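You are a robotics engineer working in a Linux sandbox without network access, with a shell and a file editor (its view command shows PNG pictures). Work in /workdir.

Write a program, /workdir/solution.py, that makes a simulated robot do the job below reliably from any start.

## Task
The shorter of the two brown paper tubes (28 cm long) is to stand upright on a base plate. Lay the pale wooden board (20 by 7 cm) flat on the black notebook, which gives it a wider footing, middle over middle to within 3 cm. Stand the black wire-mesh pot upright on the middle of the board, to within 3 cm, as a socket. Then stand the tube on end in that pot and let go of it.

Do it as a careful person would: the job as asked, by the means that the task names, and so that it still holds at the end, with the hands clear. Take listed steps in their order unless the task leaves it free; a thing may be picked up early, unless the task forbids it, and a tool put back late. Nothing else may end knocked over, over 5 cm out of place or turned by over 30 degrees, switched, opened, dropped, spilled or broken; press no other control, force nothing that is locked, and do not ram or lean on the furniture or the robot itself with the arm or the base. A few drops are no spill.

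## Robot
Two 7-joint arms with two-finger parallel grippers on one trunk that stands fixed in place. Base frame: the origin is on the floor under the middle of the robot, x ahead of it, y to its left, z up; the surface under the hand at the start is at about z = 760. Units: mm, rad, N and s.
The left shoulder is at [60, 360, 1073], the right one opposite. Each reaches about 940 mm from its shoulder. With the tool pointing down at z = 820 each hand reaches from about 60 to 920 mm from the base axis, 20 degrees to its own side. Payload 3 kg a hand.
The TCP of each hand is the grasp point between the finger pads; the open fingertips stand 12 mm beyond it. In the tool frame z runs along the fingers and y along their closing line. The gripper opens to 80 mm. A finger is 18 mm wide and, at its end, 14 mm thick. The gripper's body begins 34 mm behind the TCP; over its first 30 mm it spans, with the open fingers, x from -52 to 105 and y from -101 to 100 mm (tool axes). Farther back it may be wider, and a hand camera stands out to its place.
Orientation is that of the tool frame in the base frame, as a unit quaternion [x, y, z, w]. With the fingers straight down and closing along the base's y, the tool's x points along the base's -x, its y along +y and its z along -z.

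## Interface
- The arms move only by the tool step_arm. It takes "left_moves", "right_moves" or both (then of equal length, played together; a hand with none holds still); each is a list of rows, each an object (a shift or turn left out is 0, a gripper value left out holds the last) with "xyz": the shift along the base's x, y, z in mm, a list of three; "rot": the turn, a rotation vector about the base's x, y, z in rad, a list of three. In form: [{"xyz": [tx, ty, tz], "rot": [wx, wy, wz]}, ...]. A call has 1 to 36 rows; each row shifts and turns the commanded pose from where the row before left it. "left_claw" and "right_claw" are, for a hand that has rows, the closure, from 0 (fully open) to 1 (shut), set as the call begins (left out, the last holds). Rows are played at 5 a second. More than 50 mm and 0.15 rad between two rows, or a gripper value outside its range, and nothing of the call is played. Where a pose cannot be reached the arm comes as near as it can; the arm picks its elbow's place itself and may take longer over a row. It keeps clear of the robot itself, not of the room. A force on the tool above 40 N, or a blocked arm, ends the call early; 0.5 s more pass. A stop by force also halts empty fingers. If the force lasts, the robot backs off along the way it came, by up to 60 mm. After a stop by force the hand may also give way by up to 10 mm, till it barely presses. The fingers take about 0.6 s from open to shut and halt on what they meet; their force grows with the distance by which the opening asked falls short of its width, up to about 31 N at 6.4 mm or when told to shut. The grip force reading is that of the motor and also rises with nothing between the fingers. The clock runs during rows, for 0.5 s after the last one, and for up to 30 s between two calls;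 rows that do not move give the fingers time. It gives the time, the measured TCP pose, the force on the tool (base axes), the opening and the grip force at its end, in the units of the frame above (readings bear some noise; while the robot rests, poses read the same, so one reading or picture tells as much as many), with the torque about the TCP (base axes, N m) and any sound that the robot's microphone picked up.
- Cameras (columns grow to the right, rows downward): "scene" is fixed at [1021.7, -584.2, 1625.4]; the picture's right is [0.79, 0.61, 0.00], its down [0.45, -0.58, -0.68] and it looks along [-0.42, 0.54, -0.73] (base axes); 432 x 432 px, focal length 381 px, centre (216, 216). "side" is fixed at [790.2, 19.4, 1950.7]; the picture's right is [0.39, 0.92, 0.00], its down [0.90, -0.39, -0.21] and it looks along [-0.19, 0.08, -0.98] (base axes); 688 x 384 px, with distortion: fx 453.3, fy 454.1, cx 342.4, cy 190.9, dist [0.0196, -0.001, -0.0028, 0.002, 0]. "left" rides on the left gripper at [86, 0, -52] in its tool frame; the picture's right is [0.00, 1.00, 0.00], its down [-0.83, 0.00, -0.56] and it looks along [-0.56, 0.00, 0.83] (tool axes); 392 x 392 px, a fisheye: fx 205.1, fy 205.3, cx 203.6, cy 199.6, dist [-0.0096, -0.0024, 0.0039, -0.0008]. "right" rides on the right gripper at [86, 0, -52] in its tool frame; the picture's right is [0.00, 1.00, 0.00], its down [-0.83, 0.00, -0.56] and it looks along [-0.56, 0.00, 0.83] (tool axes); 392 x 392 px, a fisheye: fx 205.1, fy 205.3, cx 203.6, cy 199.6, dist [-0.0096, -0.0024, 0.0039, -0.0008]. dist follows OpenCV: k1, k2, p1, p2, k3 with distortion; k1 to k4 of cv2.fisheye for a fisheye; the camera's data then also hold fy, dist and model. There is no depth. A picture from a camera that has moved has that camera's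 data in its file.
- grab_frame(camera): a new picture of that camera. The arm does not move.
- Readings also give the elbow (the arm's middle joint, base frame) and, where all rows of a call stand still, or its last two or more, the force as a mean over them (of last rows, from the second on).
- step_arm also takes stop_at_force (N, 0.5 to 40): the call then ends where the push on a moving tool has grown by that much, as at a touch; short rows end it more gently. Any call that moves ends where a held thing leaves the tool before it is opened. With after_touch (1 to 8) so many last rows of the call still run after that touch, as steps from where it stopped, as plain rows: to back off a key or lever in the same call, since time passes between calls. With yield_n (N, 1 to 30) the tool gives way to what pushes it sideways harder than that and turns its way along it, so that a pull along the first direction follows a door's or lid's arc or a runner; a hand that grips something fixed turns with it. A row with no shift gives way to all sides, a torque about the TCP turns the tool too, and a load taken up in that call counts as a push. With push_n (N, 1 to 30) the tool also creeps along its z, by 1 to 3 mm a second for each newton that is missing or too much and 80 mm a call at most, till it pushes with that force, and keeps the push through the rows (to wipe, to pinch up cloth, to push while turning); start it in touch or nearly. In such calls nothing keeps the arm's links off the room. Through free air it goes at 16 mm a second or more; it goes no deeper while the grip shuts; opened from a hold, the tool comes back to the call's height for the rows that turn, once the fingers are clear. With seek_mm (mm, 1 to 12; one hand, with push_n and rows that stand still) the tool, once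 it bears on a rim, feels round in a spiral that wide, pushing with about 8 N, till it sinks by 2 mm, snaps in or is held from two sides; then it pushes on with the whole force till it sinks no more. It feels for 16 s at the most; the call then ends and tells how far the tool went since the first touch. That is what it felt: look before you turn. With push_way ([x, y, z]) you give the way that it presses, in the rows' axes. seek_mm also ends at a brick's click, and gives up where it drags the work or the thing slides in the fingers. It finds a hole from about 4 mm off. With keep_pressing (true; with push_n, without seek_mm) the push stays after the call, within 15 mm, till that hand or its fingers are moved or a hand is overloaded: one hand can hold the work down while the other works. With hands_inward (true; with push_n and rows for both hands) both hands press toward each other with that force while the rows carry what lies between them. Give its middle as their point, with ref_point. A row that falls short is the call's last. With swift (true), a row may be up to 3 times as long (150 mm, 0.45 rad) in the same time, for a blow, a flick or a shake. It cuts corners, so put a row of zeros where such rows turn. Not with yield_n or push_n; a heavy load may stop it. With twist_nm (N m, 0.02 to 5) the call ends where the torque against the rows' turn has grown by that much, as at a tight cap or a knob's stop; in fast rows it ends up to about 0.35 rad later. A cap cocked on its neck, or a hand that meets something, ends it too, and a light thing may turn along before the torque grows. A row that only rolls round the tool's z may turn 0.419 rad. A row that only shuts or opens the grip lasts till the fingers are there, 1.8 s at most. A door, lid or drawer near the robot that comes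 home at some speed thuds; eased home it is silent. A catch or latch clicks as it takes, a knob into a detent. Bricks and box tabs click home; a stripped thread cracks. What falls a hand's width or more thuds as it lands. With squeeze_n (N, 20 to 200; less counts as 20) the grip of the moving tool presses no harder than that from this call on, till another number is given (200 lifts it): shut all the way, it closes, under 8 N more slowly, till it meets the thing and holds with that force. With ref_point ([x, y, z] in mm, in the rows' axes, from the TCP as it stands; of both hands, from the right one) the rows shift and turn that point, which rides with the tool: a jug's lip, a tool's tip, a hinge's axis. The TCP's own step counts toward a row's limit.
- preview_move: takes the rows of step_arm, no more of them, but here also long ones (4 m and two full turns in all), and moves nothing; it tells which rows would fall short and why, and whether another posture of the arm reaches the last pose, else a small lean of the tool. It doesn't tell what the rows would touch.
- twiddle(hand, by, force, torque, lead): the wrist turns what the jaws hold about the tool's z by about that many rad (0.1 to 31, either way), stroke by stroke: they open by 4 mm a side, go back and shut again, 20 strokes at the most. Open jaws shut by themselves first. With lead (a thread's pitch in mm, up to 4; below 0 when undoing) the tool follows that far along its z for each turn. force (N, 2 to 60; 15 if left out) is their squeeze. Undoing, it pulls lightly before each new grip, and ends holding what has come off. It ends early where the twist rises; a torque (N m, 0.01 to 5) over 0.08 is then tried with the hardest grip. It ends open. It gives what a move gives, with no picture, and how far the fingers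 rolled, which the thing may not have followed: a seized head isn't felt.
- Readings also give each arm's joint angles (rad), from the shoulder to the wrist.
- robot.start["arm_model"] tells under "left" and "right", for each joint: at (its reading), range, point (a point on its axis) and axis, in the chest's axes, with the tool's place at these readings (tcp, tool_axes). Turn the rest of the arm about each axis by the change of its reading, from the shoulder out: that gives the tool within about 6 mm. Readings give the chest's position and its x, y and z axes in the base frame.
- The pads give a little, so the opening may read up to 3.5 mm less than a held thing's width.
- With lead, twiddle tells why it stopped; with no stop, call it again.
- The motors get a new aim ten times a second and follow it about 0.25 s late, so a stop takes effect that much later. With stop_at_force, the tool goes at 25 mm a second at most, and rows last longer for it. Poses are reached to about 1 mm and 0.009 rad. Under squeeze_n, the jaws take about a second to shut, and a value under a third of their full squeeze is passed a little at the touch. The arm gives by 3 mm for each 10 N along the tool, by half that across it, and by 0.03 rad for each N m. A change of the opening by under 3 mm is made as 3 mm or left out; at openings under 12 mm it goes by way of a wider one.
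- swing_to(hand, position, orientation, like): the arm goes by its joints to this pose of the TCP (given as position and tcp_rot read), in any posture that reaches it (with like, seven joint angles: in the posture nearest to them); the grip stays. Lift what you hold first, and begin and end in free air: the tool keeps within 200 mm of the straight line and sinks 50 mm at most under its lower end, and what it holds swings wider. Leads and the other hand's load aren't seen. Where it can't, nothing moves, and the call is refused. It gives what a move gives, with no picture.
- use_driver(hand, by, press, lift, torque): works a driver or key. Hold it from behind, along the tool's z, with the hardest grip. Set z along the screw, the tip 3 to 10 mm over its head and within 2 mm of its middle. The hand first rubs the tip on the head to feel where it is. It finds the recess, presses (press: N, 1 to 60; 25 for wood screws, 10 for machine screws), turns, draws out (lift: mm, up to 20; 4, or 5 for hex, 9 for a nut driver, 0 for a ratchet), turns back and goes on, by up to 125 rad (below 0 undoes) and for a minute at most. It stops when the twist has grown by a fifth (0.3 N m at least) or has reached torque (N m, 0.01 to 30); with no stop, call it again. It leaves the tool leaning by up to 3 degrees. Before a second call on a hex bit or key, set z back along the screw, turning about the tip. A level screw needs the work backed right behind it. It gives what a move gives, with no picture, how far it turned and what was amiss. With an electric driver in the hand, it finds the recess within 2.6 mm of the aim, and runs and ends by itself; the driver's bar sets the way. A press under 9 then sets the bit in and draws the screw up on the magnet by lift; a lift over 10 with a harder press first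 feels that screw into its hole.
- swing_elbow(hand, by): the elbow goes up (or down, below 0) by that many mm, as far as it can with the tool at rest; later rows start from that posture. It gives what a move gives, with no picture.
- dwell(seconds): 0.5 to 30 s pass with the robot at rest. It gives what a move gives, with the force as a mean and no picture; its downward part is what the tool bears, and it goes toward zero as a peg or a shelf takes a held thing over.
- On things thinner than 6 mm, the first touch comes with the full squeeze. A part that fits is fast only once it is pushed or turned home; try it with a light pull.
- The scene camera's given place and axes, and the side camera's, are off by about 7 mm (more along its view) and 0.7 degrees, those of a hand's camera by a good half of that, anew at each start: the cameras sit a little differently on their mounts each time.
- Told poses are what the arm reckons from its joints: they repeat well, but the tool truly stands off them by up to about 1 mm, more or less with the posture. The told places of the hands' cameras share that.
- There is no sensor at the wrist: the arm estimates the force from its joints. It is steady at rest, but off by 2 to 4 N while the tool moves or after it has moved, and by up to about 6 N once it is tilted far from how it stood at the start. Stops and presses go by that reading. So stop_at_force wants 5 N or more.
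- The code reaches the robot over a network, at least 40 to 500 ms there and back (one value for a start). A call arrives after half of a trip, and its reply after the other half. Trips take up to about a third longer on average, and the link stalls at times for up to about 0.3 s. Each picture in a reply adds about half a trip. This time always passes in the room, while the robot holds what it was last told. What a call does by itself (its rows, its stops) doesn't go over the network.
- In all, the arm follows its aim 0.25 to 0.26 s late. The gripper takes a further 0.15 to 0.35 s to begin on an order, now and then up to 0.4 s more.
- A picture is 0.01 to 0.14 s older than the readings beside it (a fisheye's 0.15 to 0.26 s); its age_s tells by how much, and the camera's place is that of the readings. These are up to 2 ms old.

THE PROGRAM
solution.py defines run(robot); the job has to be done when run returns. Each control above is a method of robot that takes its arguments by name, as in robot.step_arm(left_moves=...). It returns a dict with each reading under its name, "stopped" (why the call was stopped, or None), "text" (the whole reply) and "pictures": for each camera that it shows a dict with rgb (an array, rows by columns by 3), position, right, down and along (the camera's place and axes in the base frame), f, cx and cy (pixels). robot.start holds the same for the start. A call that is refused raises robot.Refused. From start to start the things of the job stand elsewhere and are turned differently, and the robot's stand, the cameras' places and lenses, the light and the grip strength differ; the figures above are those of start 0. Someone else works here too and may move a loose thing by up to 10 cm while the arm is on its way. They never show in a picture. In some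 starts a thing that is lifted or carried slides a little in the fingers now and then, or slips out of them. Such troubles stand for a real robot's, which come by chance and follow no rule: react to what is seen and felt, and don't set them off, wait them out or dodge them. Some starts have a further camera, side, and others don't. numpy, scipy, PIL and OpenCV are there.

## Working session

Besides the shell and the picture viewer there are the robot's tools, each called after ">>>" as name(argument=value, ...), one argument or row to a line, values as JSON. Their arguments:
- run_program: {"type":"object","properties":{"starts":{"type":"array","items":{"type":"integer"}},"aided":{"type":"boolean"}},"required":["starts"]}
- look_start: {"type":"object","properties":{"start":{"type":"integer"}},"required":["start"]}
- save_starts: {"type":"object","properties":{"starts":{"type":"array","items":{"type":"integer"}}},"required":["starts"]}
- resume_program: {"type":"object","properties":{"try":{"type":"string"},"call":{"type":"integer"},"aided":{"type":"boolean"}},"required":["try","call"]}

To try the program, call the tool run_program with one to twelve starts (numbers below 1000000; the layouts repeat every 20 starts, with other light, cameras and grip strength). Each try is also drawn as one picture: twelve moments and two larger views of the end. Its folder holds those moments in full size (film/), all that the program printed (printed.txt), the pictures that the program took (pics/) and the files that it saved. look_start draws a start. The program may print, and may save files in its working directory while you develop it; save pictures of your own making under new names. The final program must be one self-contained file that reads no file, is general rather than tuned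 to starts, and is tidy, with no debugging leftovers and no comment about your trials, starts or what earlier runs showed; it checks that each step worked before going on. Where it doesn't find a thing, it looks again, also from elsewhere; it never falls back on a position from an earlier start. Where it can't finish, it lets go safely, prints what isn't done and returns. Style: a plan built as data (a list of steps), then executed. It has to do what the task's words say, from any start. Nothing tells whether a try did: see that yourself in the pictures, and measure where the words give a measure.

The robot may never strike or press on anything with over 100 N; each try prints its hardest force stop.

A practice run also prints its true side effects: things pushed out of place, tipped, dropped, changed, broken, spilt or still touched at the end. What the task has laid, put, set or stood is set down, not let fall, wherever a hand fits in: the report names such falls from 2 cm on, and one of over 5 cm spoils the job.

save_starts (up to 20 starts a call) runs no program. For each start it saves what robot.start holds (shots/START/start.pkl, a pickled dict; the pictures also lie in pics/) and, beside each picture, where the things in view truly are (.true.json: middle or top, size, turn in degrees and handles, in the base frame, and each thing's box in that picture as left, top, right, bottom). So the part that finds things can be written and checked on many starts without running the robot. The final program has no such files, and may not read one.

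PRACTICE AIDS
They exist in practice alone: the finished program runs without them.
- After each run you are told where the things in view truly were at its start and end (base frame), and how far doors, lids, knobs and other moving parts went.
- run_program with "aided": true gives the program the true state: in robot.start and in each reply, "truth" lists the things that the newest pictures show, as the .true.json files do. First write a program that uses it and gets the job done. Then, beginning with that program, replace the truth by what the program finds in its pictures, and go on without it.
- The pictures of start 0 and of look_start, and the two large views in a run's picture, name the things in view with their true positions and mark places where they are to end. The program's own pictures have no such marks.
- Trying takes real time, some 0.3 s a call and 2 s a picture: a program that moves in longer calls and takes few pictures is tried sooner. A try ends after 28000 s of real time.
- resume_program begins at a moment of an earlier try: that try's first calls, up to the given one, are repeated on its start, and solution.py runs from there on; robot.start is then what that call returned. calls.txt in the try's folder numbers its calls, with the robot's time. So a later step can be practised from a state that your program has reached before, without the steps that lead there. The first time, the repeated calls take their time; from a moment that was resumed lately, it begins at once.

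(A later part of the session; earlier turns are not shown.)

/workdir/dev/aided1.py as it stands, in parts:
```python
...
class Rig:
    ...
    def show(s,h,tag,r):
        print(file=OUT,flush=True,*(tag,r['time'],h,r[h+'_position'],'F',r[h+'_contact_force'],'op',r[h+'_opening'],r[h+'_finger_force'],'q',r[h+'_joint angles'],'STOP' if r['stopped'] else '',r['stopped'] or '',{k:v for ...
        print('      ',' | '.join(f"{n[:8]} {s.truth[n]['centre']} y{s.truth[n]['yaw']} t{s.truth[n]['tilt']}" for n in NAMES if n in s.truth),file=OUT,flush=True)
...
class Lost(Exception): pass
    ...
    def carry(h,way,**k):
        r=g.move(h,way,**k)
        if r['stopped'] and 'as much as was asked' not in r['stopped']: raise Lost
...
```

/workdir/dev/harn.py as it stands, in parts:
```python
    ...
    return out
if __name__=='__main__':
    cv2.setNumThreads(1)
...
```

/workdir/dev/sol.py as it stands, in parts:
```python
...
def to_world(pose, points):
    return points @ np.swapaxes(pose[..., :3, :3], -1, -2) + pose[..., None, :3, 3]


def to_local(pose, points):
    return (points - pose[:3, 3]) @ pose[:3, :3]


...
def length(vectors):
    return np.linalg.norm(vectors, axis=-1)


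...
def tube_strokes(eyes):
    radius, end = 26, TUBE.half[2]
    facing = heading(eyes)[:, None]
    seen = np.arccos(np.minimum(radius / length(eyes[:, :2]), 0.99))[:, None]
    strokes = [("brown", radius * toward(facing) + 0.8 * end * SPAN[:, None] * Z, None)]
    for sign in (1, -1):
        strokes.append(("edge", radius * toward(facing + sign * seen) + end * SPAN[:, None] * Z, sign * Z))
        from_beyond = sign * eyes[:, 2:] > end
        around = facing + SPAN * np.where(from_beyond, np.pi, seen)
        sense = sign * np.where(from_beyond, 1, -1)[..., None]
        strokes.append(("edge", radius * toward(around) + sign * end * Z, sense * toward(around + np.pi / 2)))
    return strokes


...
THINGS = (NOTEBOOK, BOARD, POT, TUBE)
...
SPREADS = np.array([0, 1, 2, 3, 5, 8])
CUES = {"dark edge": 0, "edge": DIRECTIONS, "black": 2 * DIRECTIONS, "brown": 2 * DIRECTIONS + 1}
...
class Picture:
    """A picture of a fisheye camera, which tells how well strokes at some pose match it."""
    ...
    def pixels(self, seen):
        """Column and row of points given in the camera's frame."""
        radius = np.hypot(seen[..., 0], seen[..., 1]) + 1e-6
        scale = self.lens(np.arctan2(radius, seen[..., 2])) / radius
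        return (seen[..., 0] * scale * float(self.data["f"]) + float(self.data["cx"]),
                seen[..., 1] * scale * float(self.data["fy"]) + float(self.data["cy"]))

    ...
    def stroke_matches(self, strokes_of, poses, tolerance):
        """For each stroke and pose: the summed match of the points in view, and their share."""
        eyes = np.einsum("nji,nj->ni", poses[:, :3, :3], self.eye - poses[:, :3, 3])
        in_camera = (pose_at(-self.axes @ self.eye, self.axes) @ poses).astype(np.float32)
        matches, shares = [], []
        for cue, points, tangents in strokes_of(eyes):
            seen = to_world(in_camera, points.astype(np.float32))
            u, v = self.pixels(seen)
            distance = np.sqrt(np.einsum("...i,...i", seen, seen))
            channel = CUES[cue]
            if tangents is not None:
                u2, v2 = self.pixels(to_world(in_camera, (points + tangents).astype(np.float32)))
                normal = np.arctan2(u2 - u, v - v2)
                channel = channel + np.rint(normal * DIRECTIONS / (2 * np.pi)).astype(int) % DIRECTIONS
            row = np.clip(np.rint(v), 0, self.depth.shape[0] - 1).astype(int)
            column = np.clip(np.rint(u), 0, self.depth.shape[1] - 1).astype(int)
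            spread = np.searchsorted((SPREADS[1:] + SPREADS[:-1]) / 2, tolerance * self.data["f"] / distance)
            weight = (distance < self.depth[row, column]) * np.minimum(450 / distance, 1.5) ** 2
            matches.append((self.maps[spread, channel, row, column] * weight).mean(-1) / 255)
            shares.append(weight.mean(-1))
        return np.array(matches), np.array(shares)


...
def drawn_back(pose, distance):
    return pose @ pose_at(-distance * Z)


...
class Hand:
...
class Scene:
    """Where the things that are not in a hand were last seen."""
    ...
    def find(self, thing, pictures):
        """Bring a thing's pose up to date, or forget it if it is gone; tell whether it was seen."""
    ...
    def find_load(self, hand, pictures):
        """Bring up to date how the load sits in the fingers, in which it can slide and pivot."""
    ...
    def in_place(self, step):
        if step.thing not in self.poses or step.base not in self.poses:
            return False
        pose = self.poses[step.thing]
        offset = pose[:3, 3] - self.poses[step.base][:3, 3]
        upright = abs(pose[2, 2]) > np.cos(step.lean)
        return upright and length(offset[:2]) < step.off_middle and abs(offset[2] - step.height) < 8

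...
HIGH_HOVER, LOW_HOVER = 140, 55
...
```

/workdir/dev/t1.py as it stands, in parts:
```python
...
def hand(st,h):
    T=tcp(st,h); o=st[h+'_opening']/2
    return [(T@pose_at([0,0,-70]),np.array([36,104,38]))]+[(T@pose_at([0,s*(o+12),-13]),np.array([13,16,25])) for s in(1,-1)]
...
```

```bash
cd /workdir; cat src/d_hands.py src/e_plan.py src/f_scene.py
```

```text
# ---------------------------------------------------------------- hands
# A tool pose also has six coordinates: x, y, z, twist, roll and pitch. The twist is the heading
# of the hand's camera side. It stays between 0 and a full turn, so the wrist never winds up.

FINGERS_DOWN = np.diag([1.0, -1.0, -1.0])
CAMERA_IN_TOOL = np.array([86.0, 0, -52])
FULL_OPENING = 80.0


def tool_pose(place):
    place = np.asarray(place, float)
    rotation = turn(place[..., 3:4] * Z) @ FINGERS_DOWN @ turn(place[..., 4:5] * X + place[..., 5:6] * Y)
    return pose_at(place[..., :3], rotation)


def tool_place(pose):
    axis = np.cross(-Z, pose[..., :3, 2])
    lean = axis * (np.arctan2(length(axis), -pose[..., 2, 2]) / (length(axis) + 1e-9))[..., None]
    upright = turn(-lean) @ pose[..., :3, :3]
    twist = heading(upright[..., 0]) % (2 * np.pi)
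    return np.concatenate([pose[..., :3, 3], twist[..., None], np.einsum("...ji,...j", upright, lean)[..., :2]], -1)


def drawn_back(pose, distance):
    return pose @ pose_at(-distance * Z)


def path_through(way, pace=20, swing=0.1):
    """Poses along a way, at most pace mm and swing rad apart."""
    places = tool_place(np.array(way))
    pieces = [places[:1]]
    for a, b in zip(places, places[1:]):
        count = int(max(length(b[:3] - a[:3]) / pace, length(b[3:] - a[3:]) / swing)) + 1
        pieces.append(np.linspace(a, b, count + 1)[1:])
    return tool_pose(np.vstack(pieces))


def rows_along(path):
    shifts = np.diff(path[:, :3, 3], axis=0)
    turns = Rotation.from_matrix(path[1:, :3, :3] @ path[:-1, :3, :3].transpose(0, 2, 1)).as_rotvec()
    return [{"xyz": xyz, "rot": rot} for xyz, rot in zip(shifts.tolist(), turns.tolist())]


def hand_boxes(opening):
    """Fingers, palm, wrist and camera mount, as (pose in the tool frame, half sizes)."""
    fingers = [((0, side * (opening / 2 + 12), -11), (11, 12, 23)) for side in (1, -1)]
    body = [((0, 0, -92), (34, 105, 58)), ((0, 0, -210), (120, 120, 60)), ((26, 0, -92), (82, 45, 58))]
    return [(pose_at(middle), np.array(half, float)) for middle, half in fingers + body]


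def collides(poses, boxes, points, margin=0):
    """For each tool pose, whether a box that rides on the tool meets a point or the table."""
    hit = np.zeros(len(poses), bool)
    for box, half in boxes:
        placed = poses @ box
        local = (points - placed[:, None, :3, 3]) @ placed[:, :3, :3]
        hit |= (abs(local) < half + margin).all(-1).any(-1) | (lowest(placed, half) < TABLE_Z + margin)
    return hit


class Hand:
    def __init__(self, robot, readings, name, side):
        self.robot, self.readings, self.name, self.side = robot, readings, name, side
        self.shoulder = np.array([60, 360 * side, 1073])
        self.park_pose = tool_pose([650, 340 * side, 1080, np.pi, 0, 0])
        self.camera_shift = np.zeros(3)
        self.load = None        # the thing that it holds
        self.load_pose = None   # in the tool frame

    @property
    def pose(self):
        rotation = Rotation.from_quat(self.readings[self.name + "_tcp_rot"]).as_matrix()
        return pose_at(self.readings[self.name + "_position"], rotation)

    @property
    def opening(self):
        return self.readings[self.name + "_opening"]

    def boxes(self):
        return hand_boxes(self.opening) + ([(self.load_pose, self.load.half)] if self.load else [])

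    def points(self, margin):
        return np.vstack([to_world(self.pose @ box, box_points(half + margin, 35)) for box, half in self.boxes()])

    def picture(self):
        data = self.robot.grab_frame(camera=self.name)["pictures"][self.name]
        return Picture(data, self.pose[:3, :3] @ self.camera_shift)

    def calibrate_camera(self):
        """Learn how far the camera sits off its told place, from where it sees the finger pads."""
        seeds = self.pose @ pose_at(box_points([14, 14, 14], 1.5))
        seen, score = fit(lambda eyes: pad_strokes(self.opening), [self.picture()], seeds, 1.2, np.eye(6)[:3])
        if score > 0.55:
            self.camera_shift -= to_local(self.pose, seen[:3, 3])

    def stretch(self, poses):
        """How far the wrist is from the shoulder; the straight arm spans 719."""
        wrist = drawn_back(poses, 207)[..., :3, 3] - self.shoulder
        along = (wrist * poses[..., :3, 2]).sum(-1)
        return np.hypot(along, length(np.cross(wrist, poses[..., :3, 2])) - 88)

    def strain(self, poses):
        """How awkward the poses are for the arm; infinite where they are out of the question."""
        twist, roll, pitch = np.moveaxis(tool_place(poses)[..., 3:], -1, 0)
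        easy_twist = np.pi + heading(poses[..., :3, 3] - self.shoulder) + 1.5 * self.side * np.maximum(pitch, 0)
        stretch = self.stretch(poses)
        strain = (np.maximum(stretch - 600, 0) / 55) ** 2 + ((twist - easy_twist) / 1.2) ** 2
        strain += 4 * np.minimum(np.hypot(roll, pitch), 0.6) + 4 * abs(roll)
        possible = (stretch < 710) & (abs(twist - np.pi) < 2.9) & (pitch > -1.1) & (poses[..., 2, 2] < 0.4)
        return np.where(possible, strain, np.inf)

    def reaches(self, way):
        rows = rows_along(path_through([self.pose, *way], 1000, 0.4))
        try:
            return "fall short" not in self.robot.preview_move(**{self.name + "_moves": rows})["text"]
        except self.robot.Refused:
            return False

    def play(self, rows, opening=None, **options):
        """Play the rows; tell whether a touch ended them."""
        if opening is not None:
            options[self.name + "_claw"] = 1 - opening / FULL_OPENING
        for first in range(0, len(rows), 36):
            try:
                self.readings.update(self.robot.step_arm(**{self.name + "_moves": rows[first:first + 36]}, **options))
            except self.robot.Refused as refusal:
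                raise Setback(f"a move of the {self.name} hand was refused: {refusal}") from refusal
            stopped = self.readings["stopped"] or ""
            if self.load and ("left the tool" in stopped or self.opening < 1):
                lost, self.load = self.load, None
                raise Setback(f"the {lost.name} slipped out of the fingers")
            if "as much as was asked" in stopped:
                return True
            if stopped:
                raise Setback(f"the {self.name} hand was stopped: {stopped}")
        return False

    def move(self, way, pace=30, **options):
        """Go through the poses at pace mm a row; tell whether a touch ended the move."""
        touched = self.play(rows_along(path_through([self.pose, *way], pace)) + [{}], **options)
        if not touched and length(self.pose[:3, 3] - way[-1][:3, 3]) > 8:
            raise Setback(f"the {self.name} hand fell short of its pose")
        return touched

    def set_fingers(self, opening, **options):
        self.play([{}] * 5, opening, **options)


# ---------------------------------------------------------------- the plan
# A hold is a pose of the tool in the thing's frame, with a cost: the lower, the safer the hold.

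def board_holds():
    """Across its width, the fingertips just short of its underside."""
    along, twist, pitch = grid([0, 30, -30, 55, -55], angles(2), [0, -0.35, 0.35]).T
    return tool_pose(np.c_[along, 0 * along, 8.5 + 7 * abs(pitch), twist, 0 * along, pitch]), (along / 25) ** 2


def pot_holds():
    """By its rim, one finger inside. Leaning holds also suit a pot that lies on its side."""
    around, side, lean = grid(angles(24), [1, -1], [0, 0.6, 0.85]).T
    twist = around + side * np.pi / 2
    position = 38.5 * toward(around) + lean[:, None] * (8 * toward(twist) + 7 * Z) + 35 * Z
    return tool_pose(np.c_[position, twist, 0 * lean, -lean]), 2 * lean


def tube_holds():
    """Across it, a little off its middle, so that its longer part hangs down when it is turned."""
    holds, costs = [], []
    for along, cost in ((22, 0), (45, 2), (70, 5)):
        holds.append(pose_at(rotation=TUBE.alike) @ pose_at([-4, 0, along], turn(-np.pi / 2 * Y) @ FINGERS_DOWN))
        costs.append(np.full(len(TUBE.alike), cost))
    return np.vstack(holds), np.concatenate(costs)


@dataclass(frozen=True, eq=False)
class Step:
    words: str
    thing: Thing
    base: Optional[Thing]   # None: back on the table, where it was first seen
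    holds: tuple
    opening: float          # of the fingers before and after the hold
    held_opening: tuple     # the least and most opening that shows a hold
    squeeze: float
    height: float           # of the thing's middle over the base's middle, when done
    off_middle: float       # the most that counts as done
    lean: float             # likewise


PLAN = [
    Step("lay the board flat on the middle of the notebook", BOARD, NOTEBOOK, board_holds(),
         opening=74, held_opening=(54, 64), squeeze=200, height=12.5, off_middle=20, lean=0.05),
    Step("stand the pot upright on the middle of the board", POT, BOARD, pot_holds(),
         opening=38, held_opening=(1, 12), squeeze=200, height=55, off_middle=18, lean=0.08),
    Step("stand the tube on end in the pot", TUBE, POT, tube_holds(),
         opening=80, held_opening=(36, 58), squeeze=20, height=95.5, off_middle=30, lean=0.3),
]


# ---------------------------------------------------------------- the scene

TABLE_SPOTS = grid(np.arange(480, 1000, 12.0), np.arange(-660, 720, 12.0))
SURE, FOUND = 0.72, 0.52    # the match that ends a search at once, and the least that counts as a find


class Scene:
    """Where the things that are not in a hand were last seen."""

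    def __init__(self, hands):
        self.hands = hands
        self.poses = {}
        self.seen_from = {}     # how far off the camera was
        self.homes = {}

    def points(self, thing):
        return to_world(self.poses[thing], thing.points())

    def obstacles(self, hand, ignored=None):
        """Points on the things and round the other hand."""
        things = [self.points(thing) for thing in self.poses if thing is not ignored]
        return np.vstack(things + [other.points(25) for other in self.hands if other is not hand])

    def hide_others(self, pictures, thing):
        boxes = [(pose, other.half) for other, pose in self.poses.items() if other is not thing]
        for hand in self.hands:
            boxes += [(hand.pose @ box, half) for box, half in hand_boxes(hand.opening)[:4]]
            if hand.load not in (None, thing):
                boxes.append((hand.pose @ hand.load_pose, hand.load.half))
        for picture in pictures:
            picture.hide_behind(boxes)

    def settled(self, thing, poses):
        """The poses let down onto the table, or onto the flat thing that is under their middle."""
        support = np.full(len(poses), TABLE_Z)
        for flat in (NOTEBOOK, BOARD):
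            if flat in self.poses and THINGS.index(flat) < THINGS.index(thing):
                over = (abs(to_local(self.poses[flat], poses[:, :3, 3])[:, :2]) < flat.half[:2]).all(-1)
                support[over] = self.poses[flat][2, 3] + flat.half[2]
        return shifted(poses, (support - thing.bottom(poses))[:, None] * Z)

    def refine(self, thing, pictures, pose):
        """The best match near a pose. It leans, as on an edge, only where that matches clearly better."""
        pose, score = fit(thing.strokes, pictures, pose[None], 4, thing.freedom(pose, resting=True))
        leaning, better = fit(thing.strokes, pictures, pose[None], 7, thing.freedom(pose, resting=False))
        leans = length(np.cross(pose[:3, 2], leaning[:3, 2])) * thing.half.max() > 5
        if leans and better - 0.08 > score and -5 < thing.bottom(leaning) - TABLE_Z < 35:
            return leaning, better - 0.08
        return pose, score

    def search(self, thing, pictures, spots):
        """The best match among all the ways that the thing can rest at these spots."""
        seeds = pose_at(np.c_[spots, 0 * spots[:, 0]][:, None], thing.stances).reshape(-1, 4, 4)
        pose, _ = fit(thing.strokes, pictures, self.settled(thing, seeds), 9, thing.freedom(seeds[-1], resting=True))
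        return self.refine(thing, pictures, pose)

    def find(self, thing, pictures):
        """Bring a thing's pose up to date, or forget it if it is gone; tell whether it was seen."""
        self.hide_others(pictures, thing)
        known = self.poses.get(thing)
        if known is None:
            pose, score = self.search(thing, pictures, TABLE_SPOTS)
        elif share_in_view(thing.strokes, pictures, known) < 0.4:
            return False
        else:
            pose, score = self.refine(thing, pictures, known)
            score += 0.1
            if score < SURE:
                nearby = self.search(thing, pictures, known[:2, 3] + box_points([120, 120], 10))
                pose, score = max((pose, score), nearby, key=lambda found: found[1])
        if score < FOUND:
            self.poses.pop(thing, None)
            return False
        self.note(thing, pose, min(length(picture.eye - pose[:3, 3]) for picture in pictures))
        return True

    def note(self, thing, pose, seen_from):
        """Take a new pose, unless a nearer look gave one that agrees with it."""
        known = self.poses.get(thing)
        if known is not None:
            if seen_from > 1.2 * self.seen_from[thing] and thing.apart(known, pose) < 0.025 * seen_from:
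                return
            alike = pose @ pose_at(rotation=thing.alike)
            pose = alike[abs(alike - known)[:, :3, :3].sum((1, 2)).argmin()]
        self.poses[thing], self.seen_from[thing] = pose, seen_from
        self.homes.setdefault(thing, pose)

    def steady(self, picture, thing):
        """Correct a picture's aim, so that it shows a known thing just where that is."""
        self.hide_others([picture], thing)
        across = np.c_[picture.axes[:2], np.zeros((2, 3))]
        seen, score = fit(thing.strokes, [picture], self.poses[thing][None], 3, across)
        if score > FOUND:
            picture.eye = picture.eye + self.poses[thing][:3, 3] - seen[:3, 3]

    def find_load(self, hand, pictures):
        """Bring up to date how the load sits in the fingers, in which it can slide and pivot."""
        thing, known = hand.load, hand.pose @ hand.load_pose
        self.hide_others(pictures, thing)
        along, deeper, pivot = grid(np.arange(-96, 97, 6), np.arange(-12, 19, 6), np.arange(-5, 6) * 0.06).T
        seeds = hand.pose @ pose_at(np.c_[along, 0 * along, deeper], turn(pivot[:, None] * Y)) @ hand.load_pose
        pose, score = fit(thing.strokes, pictures, seeds, 4, thing.freedom(known, resting=False))
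        if score > max(FOUND, match(thing.strokes, pictures, known[None])[0] + 0.05):
            hand.load_pose = np.linalg.inv(hand.pose) @ pose

    def goals(self, step):
        """The poses in which the step may leave its thing."""
        if step.base is None:
            homes = shifted(self.homes[step.thing], np.array([0, 70, -70, 140, -140])[:, None] * Y)
            others = [self.points(thing) for thing in self.poses if thing is not step.thing]
            goal = min(homes, key=lambda home: sum(
                (abs(to_local(home, points)) < step.thing.half + 30).all(-1).sum() for points in others))
        elif step.base in self.poses:
            base = self.poses[step.base]
            goal = pose_at(base[:3, 3] + step.height * Z, turn(heading(base[:3, 0]) * Z))
        else:
            raise Setback(f"the {step.base.name} is not to be seen")
        return goal @ pose_at(rotation=step.thing.alike)

    def in_place(self, step):
        if step.thing not in self.poses or step.base not in self.poses:
            return False
        pose = self.poses[step.thing]
        offset = pose[:3, 3] - self.poses[step.base][:3, 3]
        upright = abs(pose[2, 2]) > np.cos(step.lean)
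        return upright and length(offset[:2]) < step.off_middle and abs(offset[2] - step.height) < 8

    def covers_notebook(self, thing):
        known = thing in self.poses and NOTEBOOK in self.poses
        return known and length(self.points(thing)[:, :2] - self.poses[NOTEBOOK][:2, 3]).min() < 65
```

```bash
cd /workdir; cat src/g_job.py dev/wrap.py dev/build.sh
```

```text
# ---------------------------------------------------------------- doing it

CARRY_LEVEL = TABLE_Z + 72  # a load's lowest point passes this high, over what lies about
HIGH_HOVER, LOW_HOVER = 140, 55
TOUCH_FORCE = 6
ROUNDS = 16
OTHER_VIEWS = [     # the left tool's coordinates for looking again; the right one mirrors them
    (640, 170, 1150, np.pi, 0, 0),
    (480, 260, 1090, np.pi - 0.7, 0, -0.7),
    (600, 560, 1080, np.pi, 0, 0),
    (730, 300, 1110, np.pi, 0, -0.4),
]


class Job:
    def __init__(self, robot):
        readings = dict(robot.start)
        self.hands = [Hand(robot, readings, "left", 1), Hand(robot, readings, "right", -1)]
        self.scene = Scene(self.hands)
        self.set_down = set()   # the things that a hand has set down on their bases
        self.blocked = []       # tool poses on the way to which the hand met something
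        self.busy = None        # the hand that is among the things, with its step

    def other(self, hand):
        return self.hands[hand is self.hands[0]]

    def look(self):
        return [hand.picture() for hand in self.hands]

    def steps_left(self):
        """The steps from the first one that does not hold."""
        for index, step in enumerate(PLAN):
            if step.thing not in self.set_down or not self.scene.in_place(step):
                return PLAN[index:]
        return []

    def next_step(self):
        """The first step that is left, unless the thing of a later one has to be put out of its way."""
        first, *later = self.steps_left()
        for step in reversed(later):
            if self.scene.covers_notebook(step.thing):
                return aside(step)
        return first

    # ---- choosing ways

    def empty_way(self, hand, target):
        """The way for an empty hand that comes least near to anything, and whether it is clear."""
        points, options = self.scene.obstacles(hand), []
        for height in (0, 1000, 1150):
            way = [shifted(pose, max(height - pose[2, 3], 0) * Z) for pose in (hand.pose, target)] + [target]
            hits = collides(path_through([hand.pose, *way]), hand_boxes(FULL_OPENING), points, 10).sum()
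            options.append((hits, height, way))
        hits, _, way = min(options, key=lambda option: option[:2])
        return way, hits == 0

    def loaded_way(self, hand, step, start, load_pose, rest):
        """The lowest clear way that lifts the load and brings it over its resting place, if any."""
        def raised(pose, level):
            return shifted(pose, max(level - step.thing.bottom(pose @ load_pose), 0) * Z)

        base_top = self.scene.poses[step.base][2, 3] + step.base.half[2] if step.base else TABLE_Z
        over = raised(rest, max(CARRY_LEVEL, base_top + 32))
        points = self.scene.obstacles(hand, step.thing)
        ending = path_through([over, rest, drawn_back(rest, HIGH_HOVER)])
        if collides(ending, hand_boxes(step.opening), points).any() or hand.stretch(ending).max() > 712:
            return None
        for rise, pull in grid([0, 25, 50, 80, 120], [0, 60, 120]):
            lifted = raised(start, CARRY_LEVEL + rise)
            middle = tool_place(lifted)
            middle[[0, 1, 3]] = (middle + tool_place(over))[[0, 1, 3]] / 2
            middle[:3] += pull * toward(heading(hand.shoulder - middle[:3]))
            way = [lifted, tool_pose(middle), over]
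            path = path_through(way)
            if (hand.stretch(path).max() < 712 and step.thing.bottom(path @ load_pose).min() > CARRY_LEVEL - 5
                    and not collides(path, hand_boxes(step.opening) + [(load_pose, step.thing.half)], points, 8).any()):
                return way
        return None

    def rest_costs(self, hand, step, start, load_pose):
        rests = self.scene.goals(step) @ np.linalg.inv(load_pose)
        return rests, hand.strain(rests) + 0.6 * abs(tool_place(rests)[:, 3] - tool_place(start)[3])

    def choose_rest(self, hand, step, start, load_pose, lead_in=()):
        """A way for the load and the tool's pose at its resting place, both within reach, if any."""
        rests, costs = self.rest_costs(hand, step, start, load_pose)
        for index in np.argsort(costs)[:min(5, np.isfinite(costs).sum())]:
            rest = rests[index]
            way = self.loaded_way(hand, step, start, load_pose, rest)
            if way and hand.reaches([*lead_in, *way, rest, drawn_back(rest, HIGH_HOVER)]):
                return way, rest
        return None

    def choose_hold(self, step):
        """The easiest hand and hold with which the whole step can be done, and the way of that hand."""
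        options = []
        for hand in self.hands:
            grasps = self.scene.poses[step.thing] @ step.holds[0]
            costs = hand.strain(grasps) + step.holds[1]
            for pose in self.blocked:
                costs += 20 * (abs(grasps - pose) * [100, 100, 100, 1] < 20).all((1, 2))
            for hold, grasp, cost in zip(step.holds[0], grasps, costs):
                if np.isfinite(cost):
                    cost += self.rest_costs(hand, step, grasp, np.linalg.inv(hold))[1].min()
                    options.append((cost, hand, hold, grasp))
        tries = 0
        for cost, hand, hold, grasp in sorted(options, key=lambda option: option[0]):
            if tries == 16 or np.isinf(cost):
                break
            descent = path_through([drawn_back(grasp, HIGH_HOVER), grasp])
            if collides(descent, hand_boxes(step.opening), self.scene.obstacles(hand, step.thing)).any():
                continue
            tries += 1
            approach, clear = self.empty_way(hand, descent[0])
            if clear and hand.reaches([*approach, grasp]):
                carry = self.choose_rest(hand, step, grasp, np.linalg.inv(hold), [*approach, grasp])
                if carry:
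                    return hand, hold, approach, [grasp, *carry[0], carry[1]]
        raise Setback(f"neither hand has a free way to take and place the {step.thing.name}")

    # ---- moving and looking

    def park(self):
        for hand in sorted(self.hands, key=lambda hand: hand.pose[2, 3]):
            with suppress(Setback):
                hand.move(self.empty_way(hand, hand.park_pose)[0], opening=FULL_OPENING)

    def survey(self):
        """Look for all things; look from elsewhere while one of them is missing."""
        pictures = self.look()
        for thing in list(self.scene.poses):
            self.scene.find(thing, pictures)
        for view in [None, *OTHER_VIEWS]:
            missing = [thing for thing in THINGS if thing not in self.scene.poses]
            if view and missing:
                for hand in self.hands:
                    x, y, z, twist, roll, pitch = view
                    place = [x, hand.side * y, z, np.pi + hand.side * (twist - np.pi), roll, pitch]
                    way, clear = self.empty_way(hand, tool_pose(place))
                    if clear and hand.reaches(way):
                        hand.move(way)
                pictures = self.look()
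            for thing in missing:
                self.scene.find(thing, pictures)

    def post_watcher(self, watcher, step, route):
        """Bring the free hand's camera to where it sees the base, clear of the other hand's route."""
        path = path_through(route, 40, 0.3)
        for distance, bearing in grid([310, 390], np.radians([145, 125, 160, 105])):
            pose = tool_pose([0, 0, 0, watcher.side * bearing, 0, -0.8])
            eye = self.scene.poses[step.base][:3, 3] * [1, 1, 0] + distance * toward(watcher.side * bearing) + 1020 * Z
            pose = shifted(pose, eye - pose[:3, :3] @ CAMERA_IN_TOOL)
            points = np.vstack([to_world(pose @ box, box_points(half, 35)) for box, half in watcher.boxes()])
            way, clear = self.empty_way(watcher, pose)
            if clear and not collides(path, hand_boxes(FULL_OPENING)[2:], points, 40).any() and watcher.reaches(way):
                watcher.move(way)
                return

    # ---- one step

    def take(self, hand, step, hold):
        """Close in on the thing until two looks agree on where it is, then grip it."""
        thing, planned = step.thing, self.scene.poses[step.thing]
        for hover in (HIGH_HOVER, LOW_HOVER, LOW_HOVER, LOW_HOVER):
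            before = self.scene.poses[thing]
            hand.move([drawn_back(before @ hold, hover)], pace=20)
            if not self.scene.find(thing, [hand.picture()]) or thing.apart(planned, self.scene.poses[thing]) > 25:
                raise Setback(f"the {thing.name} is not where it was seen before")
            if hover == LOW_HOVER and thing.apart(before, self.scene.poses[thing]) < 5:
                break
        else:
            raise Setback(f"the {thing.name} does not keep still")
        grasp = self.scene.poses[thing] @ hold
        hand.move([drawn_back(grasp, LOW_HOVER - 10), grasp], pace=5, stop_at_force=TOUCH_FORCE + 2)
        if length(hand.pose[:3, 3] - grasp[:3, 3]) > 5:
            self.blocked.append(grasp)
            raise Setback(f"the hand met something on its way down to the {thing.name}")
        self.set_down.discard(thing)
        del self.scene.poses[thing]
        hand.set_fingers(0, squeeze_n=step.squeeze)
        if not step.held_opening[0] < hand.opening < step.held_opening[1]:
            hand.set_fingers(step.opening)
            raise Setback(f"the fingers got no hold on the {thing.name}")
        hand.load, hand.load_pose = thing, np.linalg.inv(hold)

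    def bring_over(self, hand, step):
        """Carry the load until a look shows it right over its place; give the tool's pose at rest."""
        for attempt in range(7):
            carry = self.choose_rest(hand, step, hand.pose, hand.load_pose)
            if not carry:
                raise Setback(f"there is no free way to set the {step.thing.name} down")
            way, rest = carry
            if attempt > 0 and step.thing.apart(hand.pose @ hand.load_pose, way[-1] @ hand.load_pose) < 4:
                return rest
            hand.move(way if attempt > 0 else way[:1], pace=20)
            own, watching = hand.picture(), self.other(hand).picture()
            if step.base and self.scene.find(step.base, [watching]):
                self.scene.steady(watching, step.base)
            if step.base and self.next_step() is not step:
                raise Setback(f"the {step.base.name} is no longer in its place")
            self.scene.find_load(hand, [own, watching])
        raise Setback(f"the {step.thing.name} does not stay lined up")

    def put(self, hand, step):
        """Lower the load until it is felt to stand where it should, and only then let go."""
        for _ in range(3):
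            rest = self.bring_over(hand, step)
            over = shifted(rest, (hand.pose[2, 3] - rest[2, 3] - 5) * Z)
            touched = (hand.move([over, shifted(rest, 12 * Z)], pace=5, stop_at_force=TOUCH_FORCE)
                       or hand.move([shifted(rest, -15 * Z)], pace=2, stop_at_force=TOUCH_FORCE))
            if touched and hand.pose[2, 3] - rest[2, 3] < 15:
                self.scene.note(step.thing, rest @ hand.load_pose, np.inf)
                hand.load = None
                hand.set_fingers(step.opening)
                return
        raise Setback(f"the {step.thing.name} does not come to rest at the right height")

    def carry_out(self, step):
        if step.thing not in self.scene.poses:
            raise Setback(f"the {step.thing.name} is not to be seen")
        hand, hold, approach, route = self.choose_hold(step)
        if step.base:
            self.post_watcher(self.other(hand), step, [*approach, *route])
        self.busy = hand, step
        hand.move(approach, opening=step.opening)
        self.take(hand, step, hold)
        self.put(hand, step)
        self.withdraw()
        if step.base:
            self.set_down.add(step.thing)
            self.check(step)

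    def check(self, step):
        pictures = self.look()
        self.scene.find(step.base, pictures)
        if not self.scene.find(step.thing, pictures):
            self.scene.poses.pop(step.thing, None)
        if not self.scene.in_place(step):
            raise Setback(f"the {step.thing.name} is not seen in its place")

    def withdraw(self):
        """Draw the busy hand back; whatever it still holds is set down first."""
        if self.busy is None:
            return
        (hand, step), self.busy = self.busy, None
        with suppress(Setback):
            if hand.load:
                self.put(hand, aside(step))
        with suppress(Setback):
            if hand.load:
                drop = hand.load.bottom(hand.pose @ hand.load_pose) - TABLE_Z + 10
                hand.move([shifted(hand.pose, -drop * Z)], pace=4, stop_at_force=TOUCH_FORCE)
        with suppress(Setback):
            if hand.load:
                hand.load = None
                hand.set_fingers(step.opening)
            hand.move([drawn_back(hand.pose, 120)], pace=15)


def aside(step):
    return replace(step, words=f"put the {step.thing.name} aside", base=None)


def run(robot):
    job = Job(robot)
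    job.park()
    for hand in job.hands:
        hand.calibrate_camera()
    for rounds_left in range(ROUNDS, -1, -1):
        try:
            job.survey()
            if job.steps_left() and rounds_left:
                step = job.next_step()
                print(f"Next: {step.words}.")
                job.carry_out(step)
            else:
                break
        except Setback as setback:
            print(f"Setback: {setback}.")
        finally:
            job.withdraw()
            job.park()
    for step in job.steps_left():
        print(f"Not done: {step.words}.")


# ================================================================ DEV WRAPPER
import pickle, time, traceback
_NM = {NOTEBOOK: 'notebook', BOARD: 'scrap board', POT: 'pen pot', TUBE: 'short kraft paper roll'}
class _Log:
    out = None; truth = {}; t = 0; calls = 0; pics = []; finds = []; rd = {}
def _say(*a): print('%6.1f #%d' % (_Log.t, _Log.calls), *a, file=_Log.out, flush=True)
def _r(v, n=0): return np.round(np.asarray(v, float), n).tolist() if n else np.rint(v).astype(int).tolist()
class _Proxy:
    def __init__(s, robot):
        s.r = robot; s.start = robot.start; s.Refused = robot.Refused; s.note(robot.start)
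    def note(s, r):
        for t in r.get('truth', []):
            if t['name'] in _NM.values():
                o = _Log.truth.get(t['name']); _Log.truth[t['name']] = t
        if 'left_position' in r: _Log.t = r['time']; _Log.rd = {k: v for k, v in r.items() if k not in ('pictures', 'text', 'truth', 'arm_model')}
        return r
    def step_arm(s, **kw):
        old = dict(_Log.truth); r = s.note(s.r.step_arm(**kw)); _Log.calls += 1; h = 'left' if 'left_moves' in kw else 'right'
        T = pose_at(r[h + '_position'], Rotation.from_quat(r[h + '_tcp_rot']).as_matrix()); pl = tool_place(T)
        ch = [f"{n.split()[-1]}{_r(t['centre'])}y{t['yaw']:.0f}t{t['tilt']}" for n, t in _Log.truth.items() if n in old and (length(np.subtract(t['centre'], old[n]['centre'])) > 1.5 or abs(t['tilt'] - old[n]['tilt']) > 1)]
        _say('  mv', h[0], len(kw[h + '_moves']), _r(pl[:3]), _r(np.degrees(pl[3:])), 'op%.1f' % r[h + '_opening'], 'F', _r(r[h + '_contact_force']), (r['stopped'] or '').replace('the force on the tool changed by as much as was asked', 'TOUCH').split('; the commanded')[0][-70:], *ch)
        return r
    def preview_move(s, **kw):
        r = s.r.preview_move(**kw); _Log.calls += 1
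        if 'fall short' in r['text']: _say('  preview:', r['text'][:200].replace('\n', ' '))
        return r
    def grab_frame(s, camera):
        r = s.note(s.r.grab_frame(camera=camera)); _Log.calls += 1
        r['pictures'][camera]['id'] = len(_Log.pics); _Log.pics.append((camera, r['pictures'][camera], dict(_Log.truth), _Log.rd)); return r
def _err(thing, pose):
    t = _Log.truth.get(_NM[thing])
    if t is None or pose is None: return ''
    return 'err %s' % _r(pose[:3, 3] - t['centre'], 1)
def _desc(thing, pose):
    if pose is None: return 'None'
    ax = pose[:3, 2] if thing.is_round else pose[:3, 0]
    return '%s yaw %.0f lean %.1f' % (_r(pose[:3, 3]), np.degrees(heading(ax)), np.degrees(np.arccos(min(1, abs(pose[2, 2])))))
def _state(scene): return dict(poses={t.name: p for t, p in scene.poses.items()}, seen={t.name: v for t, v in scene.seen_from.items()}, hands=[(h.camera_shift.copy(), h.load and h.load.name, h.load_pose) for h in scene.hands])
_fits = []
_fit0 = fit
def fit(*a):
    r = _fit0(*a); _fits.append(r[1]); return r
_find0, _load0, _cal0, _carry0, _run0 = Scene.find, Scene.find_load, Hand.calibrate_camera, Job.carry_out, run
def _find(self, thing, pictures):
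    _fits.clear(); st = _state(self); r = _find0(self, thing, pictures); ids = [p.data['id'] for p in pictures]
    _Log.finds.append(('find', thing.name, ids, st, self.poses.get(thing)))
    _say('find', thing.name, ids, r, _r(_fits, 2), _desc(thing, self.poses.get(thing)), _err(thing, self.poses.get(thing))); return r
def _load(self, hand, pictures):
    _fits.clear(); st = _state(self); old = hand.load_pose; _load0(self, hand, pictures); ids = [p.data['id'] for p in pictures]
    _Log.finds.append(('load', hand.load.name, ids, st, hand.pose @ hand.load_pose))
    _say('load', hand.load.name, ids, _r(_fits, 2), 'prior %.2f' % match(hand.load.strokes, pictures, (hand.pose @ old)[None])[0], 'kept' if old is hand.load_pose else 'NEW %.1f' % hand.load.apart(old, hand.load_pose), _desc(hand.load, hand.pose @ hand.load_pose), _err(hand.load, hand.pose @ hand.load_pose))
def _cal(self):
    _fits.clear(); _cal0(self); _say('calib', self.name, _r(self.camera_shift, 1), _r(_fits, 2))
def _carry(self, step):
    _say('STEP', step.words)
    try: _carry0(self, step)
    except Setback as e: _say('SETBACK', e); raise
Scene.find, Scene.find_load, Hand.calibrate_camera, Job.carry_out = _find, _load, _cal, _carry
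def run(robot):
    _Log.out = open('res.txt', 'w'); t0 = time.process_time()
    try: _run0(_Proxy(robot))
    except Exception: _say('CRASH', traceback.format_exc()); raise
    finally:
        _say('END cpu %.0f' % (time.process_time() - t0)); pickle.dump((_Log.pics, _Log.finds), open('log2.pkl', 'wb'))
#!/bin/bash
cd /workdir; cat src/[a-g]_*.py > dev/sol.py
if [ "$1" = final ]; then cp dev/sol.py solution.py; else cat dev/sol.py dev/wrap.py $2 > solution.py; fi
python3 -c "import solution" && wc -l solution.py
```

```bash
cd /workdir; ls runs/009_start0 runs/009_start0/pics | head -30; cat > dev/show.py <<'EOF'
import sys, pickle, numpy as np, cv2
sys.path.insert(0,'/workdir/dev')
from sol import *
TH={t.name:t for t in THINGS}
def draw(pic, thing, pose, col, img, k):
    eyes=to_local(pose,pic.eye)[None]
    for cue,pts,tan in thing.strokes(eyes):
        pts=np.broadcast_to(pts,(1,)+pts.shape[-2:])[0]
        seen=(to_world(pose,pts)-pic.eye)@pic.axes.T
        u,v=pic.pixels(seen)
        for a,b in zip(u,v):
            if abs(a)<2000 and abs(b)<2000: cv2.circle(img,(int(a*k+k/2),int(b*k+k/2)),2 if tan is not None else 1,col,-1)
def picture(pics,i,st):
    cam,d,truth,rd=pics[i]
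    R=Rotation.from_quat(rd[cam+'_tcp_rot']).as_matrix()
    return Picture(d,R@st['hands'][cam=='right'][0])
if __name__=='__main__':
    pics,finds=pickle.load(open(sys.argv[1]+'/log2.pkl','rb'))
    out=[];k=2
    for i in map(int,sys.argv[2:]):
        img=cv2.resize(pics[i][1]['rgb'],None,fx=k,fy=k,interpolation=cv2.INTER_CUBIC)
        for kind,name,ids,st,pose in finds:
            if i in ids and pose is not None:
                draw(picture(pics,i,st),TH[name],pose,dict(notebook=(0,255,0),board=(255,0,0),pot=(0,255,255),tube=(0,0,255))[name],img,k)
        cv2.putText(img,'%d %s'%(i,pics[i][0]),(5,20),0,0.7,(255,0,255),2)
        out.append(img)
    n=2 if len(out)<=4 else 3
    while len(out)%n and len(out)>1: out.append(0*out[0])
    im=np.vstack([np.hstack(out[i:i+n]) for i in range(0,len(out),n)])
    if n==3: im=cv2.resize(im,None,fx=0.7,fy=0.7,interpolation=cv2.INTER_AREA)
    cv2.imwrite('/tmp/show.png',im[...,::-1])
EOF
python3 dev/show.py runs/009_start0 2 3
```

```text
runs/009_start0:
calls.txt
film
film.png
log2.pkl
pics
printed.txt
res.txt
solution.py

runs/009_start0/pics:
000_left.json
000_left.png
000_right.json
000_right.png
000_scene.json
000_scene.png
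000_side.json
000_side.png
004_left.json
004_left.png
005_right.json
005_right.png
006_left.json
006_left.png
007_right.json
007_right.png
016_right.json
016_right.png
018_right.json
```

View /tmp/show.png

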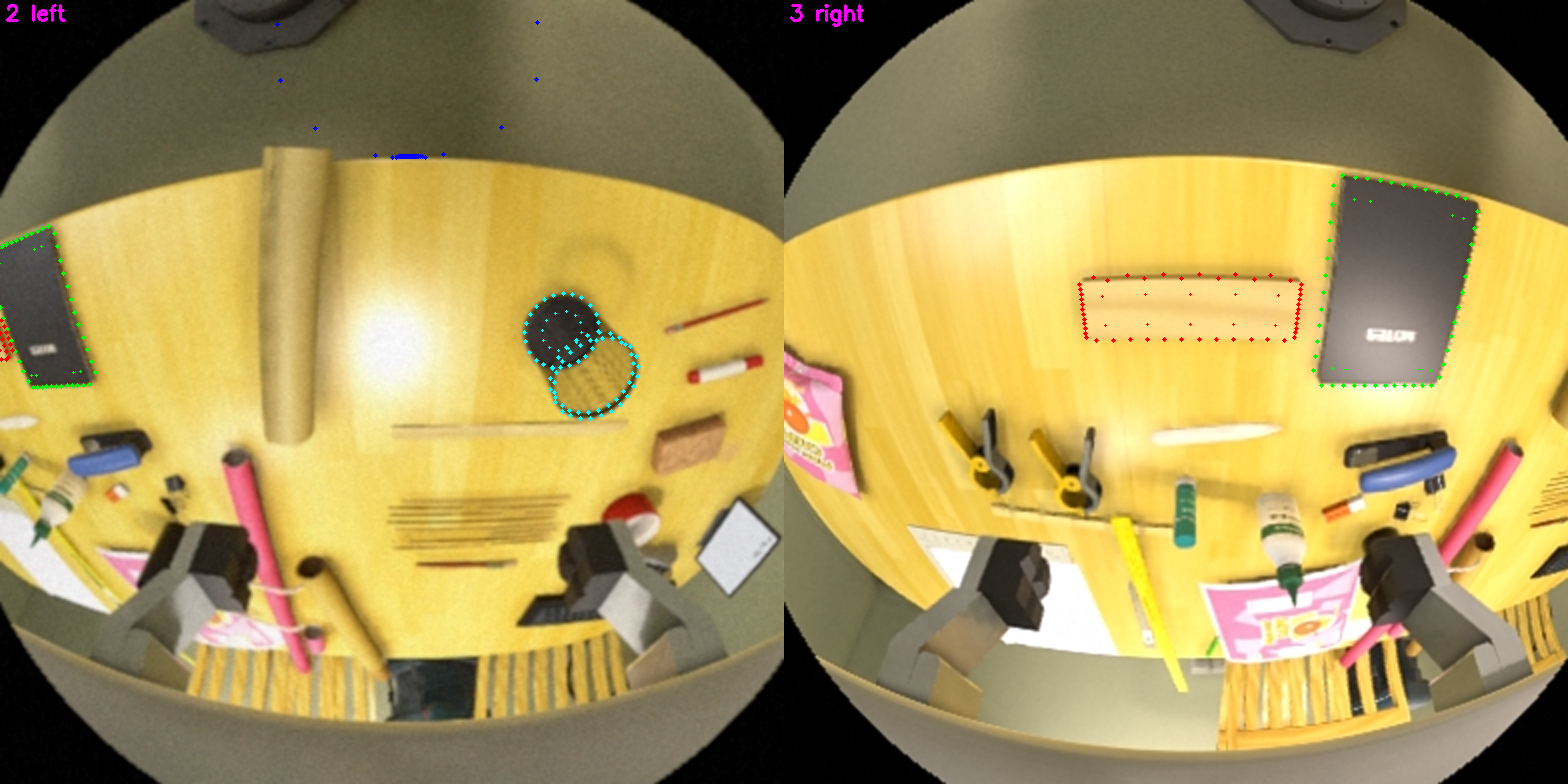

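```bash
cd /workdir; python3 - <<'EOF'
import re
def sub(f,a,b):
    s=open(f).read(); assert s.count(a)==1,(f,a,s.count(a)); open(f,'w').write(s.replace(a,b))
sub('src/b_things.py','length(eyes[:, :2]), 0.99))','length(eyes[:, :2]), 0.6))')
sub('src/c_pictures.py','''            channel = CUES[cue]
''','''            channel, scale = CUES[cue], self.data["f"] / distance
            spread = np.searchsorted((SPREADS[1:] + SPREADS[:-1]) / 2, tolerance * scale)
''')
sub('src/c_pictures.py','''                normal = np.arctan2(u2 - u, v - v2)
''','''                normal, scale = np.arctan2(u2 - u, v - v2), np.hypot(u2 - u, v - v2)
''')
sub('src/c_pictures.py','''            spread = np.searchsorted((SPREADS[1:] + SPREADS[:-1]) / 2, tolerance * self.data["f"] / distance)
            weight = (distance < self.depth[row, column]) * np.minimum(450 / distance, 1.5) ** 2
''','''            weight = (distance < self.depth[row, column]) * np.minimum(2.3 * scale, 1.5) ** 2
''')
sub('src/g_job.py','[grasp, *carry[0], carry[1]]','[grasp, *carry[0], carry[1], drawn_back(carry[1], HIGH_HOVER)]')
sub('src/g_job.py','''        self.set_down = set()   # the things that a hand has set down on their bases
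''','''        self.handled = set()    # the things that a hand has held
''')
sub('src/g_job.py','not in self.set_down or','not in self.handled or')
sub('src/g_job.py','''        self.set_down.discard(thing)
''','')
sub('src/g_job.py','''        hand.load, hand.load_pose = thing, np.linalg.inv(hold)
''','''        hand.load, hand.load_pose = thing, np.linalg.inv(hold)
        self.handled.add(thing)
''')
sub('src/g_job.py','''            self.set_down.add(step.thing)
''','')
sub('src/g_job.py','''            if step.thing not in self.handled or not self.scene.in_place(step):''','''            if step.thing not in self.handled or not self.scene.in_place(step):''')
EOF
dev/build.sh
cat > dev/refind.py <<'EOF'
"""re-run logged finds with the current code: refind.py run [indices]"""
import sys, pickle, time, numpy as np
sys.path.insert(0,'/workdir/dev')
from sol import *
import sol
TH={t.name:t for t in THINGS}
NM = {'notebook': 'notebook', 'board': 'scrap board', 'pot': 'pen pot', 'tube': 'short kraft paper roll'}
def setup(pics, rec):
    kind,name,ids,st,pose=rec
    rd=dict(pics[ids[-1]][3])
    hands=[Hand(None,rd,'left',1),Hand(None,rd,'right',-1)]
    for h,(cs,ld,lp) in zip(hands,st['hands']):
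        h.camera_shift=cs; h.load=TH.get(ld); h.load_pose=lp
    sc=Scene(hands); sc.poses={TH[k]:v for k,v in st['poses'].items()}; sc.seen_from={TH[k]:v for k,v in st['seen'].items()}
    P=[]
    for i in ids:
        h=hands[pics[i][0]=='right']; P.append(Picture(pics[i][1],h.pose[:3,:3]@h.camera_shift))
    return sc,hands,P,pics[ids[-1]][2].get(NM[name])
fits=[]
f0=sol.fit
def fit(*a):
    r=f0(*a); fits.append(r[1]); return r
sol.fit=fit
if __name__=='__main__':
    pics,finds=pickle.load(open(sys.argv[1]+'/log2.pkl','rb'))
    for k in map(int,sys.argv[2:]):
        rec=finds[k]; sc,hands,P,tr=setup(pics,rec); th=TH[rec[1]]; fits.clear(); t0=time.time()
        if rec[0]=='find': r=sc.find(th,P); p=sc.poses.get(th)
        else:
            h=[h for h in hands if h.load][0]; r=sc.find_load(h,P); p=h.pose@h.load_pose
        print(k,rec[0],rec[1],rec[2],r,np.round(fits,2),None if p is None else (np.round(p[:3,3]),np.round(p[:3,3]-tr['centre'],1)),'%.1fs'%(time.time()-t0))
EOF
python3 dev/refind.py runs/009_start0 0 1 2 3 4 5 6
```

```text
1025 solution.py
0 find notebook [2, 3] True [0.84 0.76 0.81] (array([ 680., -143.,  766.]), array([ 1.6, -8.1,  0.5])) 1.7s
1 find board [2, 3] True [0.75 0.75 0.76] (array([ 705., -346.,  766.]), array([ 0.3, -1.7,  0. ])) 1.7s
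2 find pot [2, 3] True [0.71 0.7  0.71] (array([729., 497., 809.]), array([ 1.4, -1.2,  0. ])) 4.4s
3 find tube [2, 3] True [0.79 0.79 0.79] (array([694., 231., 788.]), array([ 0.8, -2.8,  0. ])) 2.6s
4 find board [4] True [0.91 0.91] (array([ 705., -344.,  766.]), array([0.1, 0.3, 0. ])) 0.1s
5 find board [5] True [0.92 0.92] (array([ 705., -344.,  766.]), array([-0.2,  0.5,  0. ])) 0.1s
6 load board [6, 7] None [0.89] (array([ 705., -344.,  838.]), array([-0.1,  0.3,  0. ])) 0.1s
```

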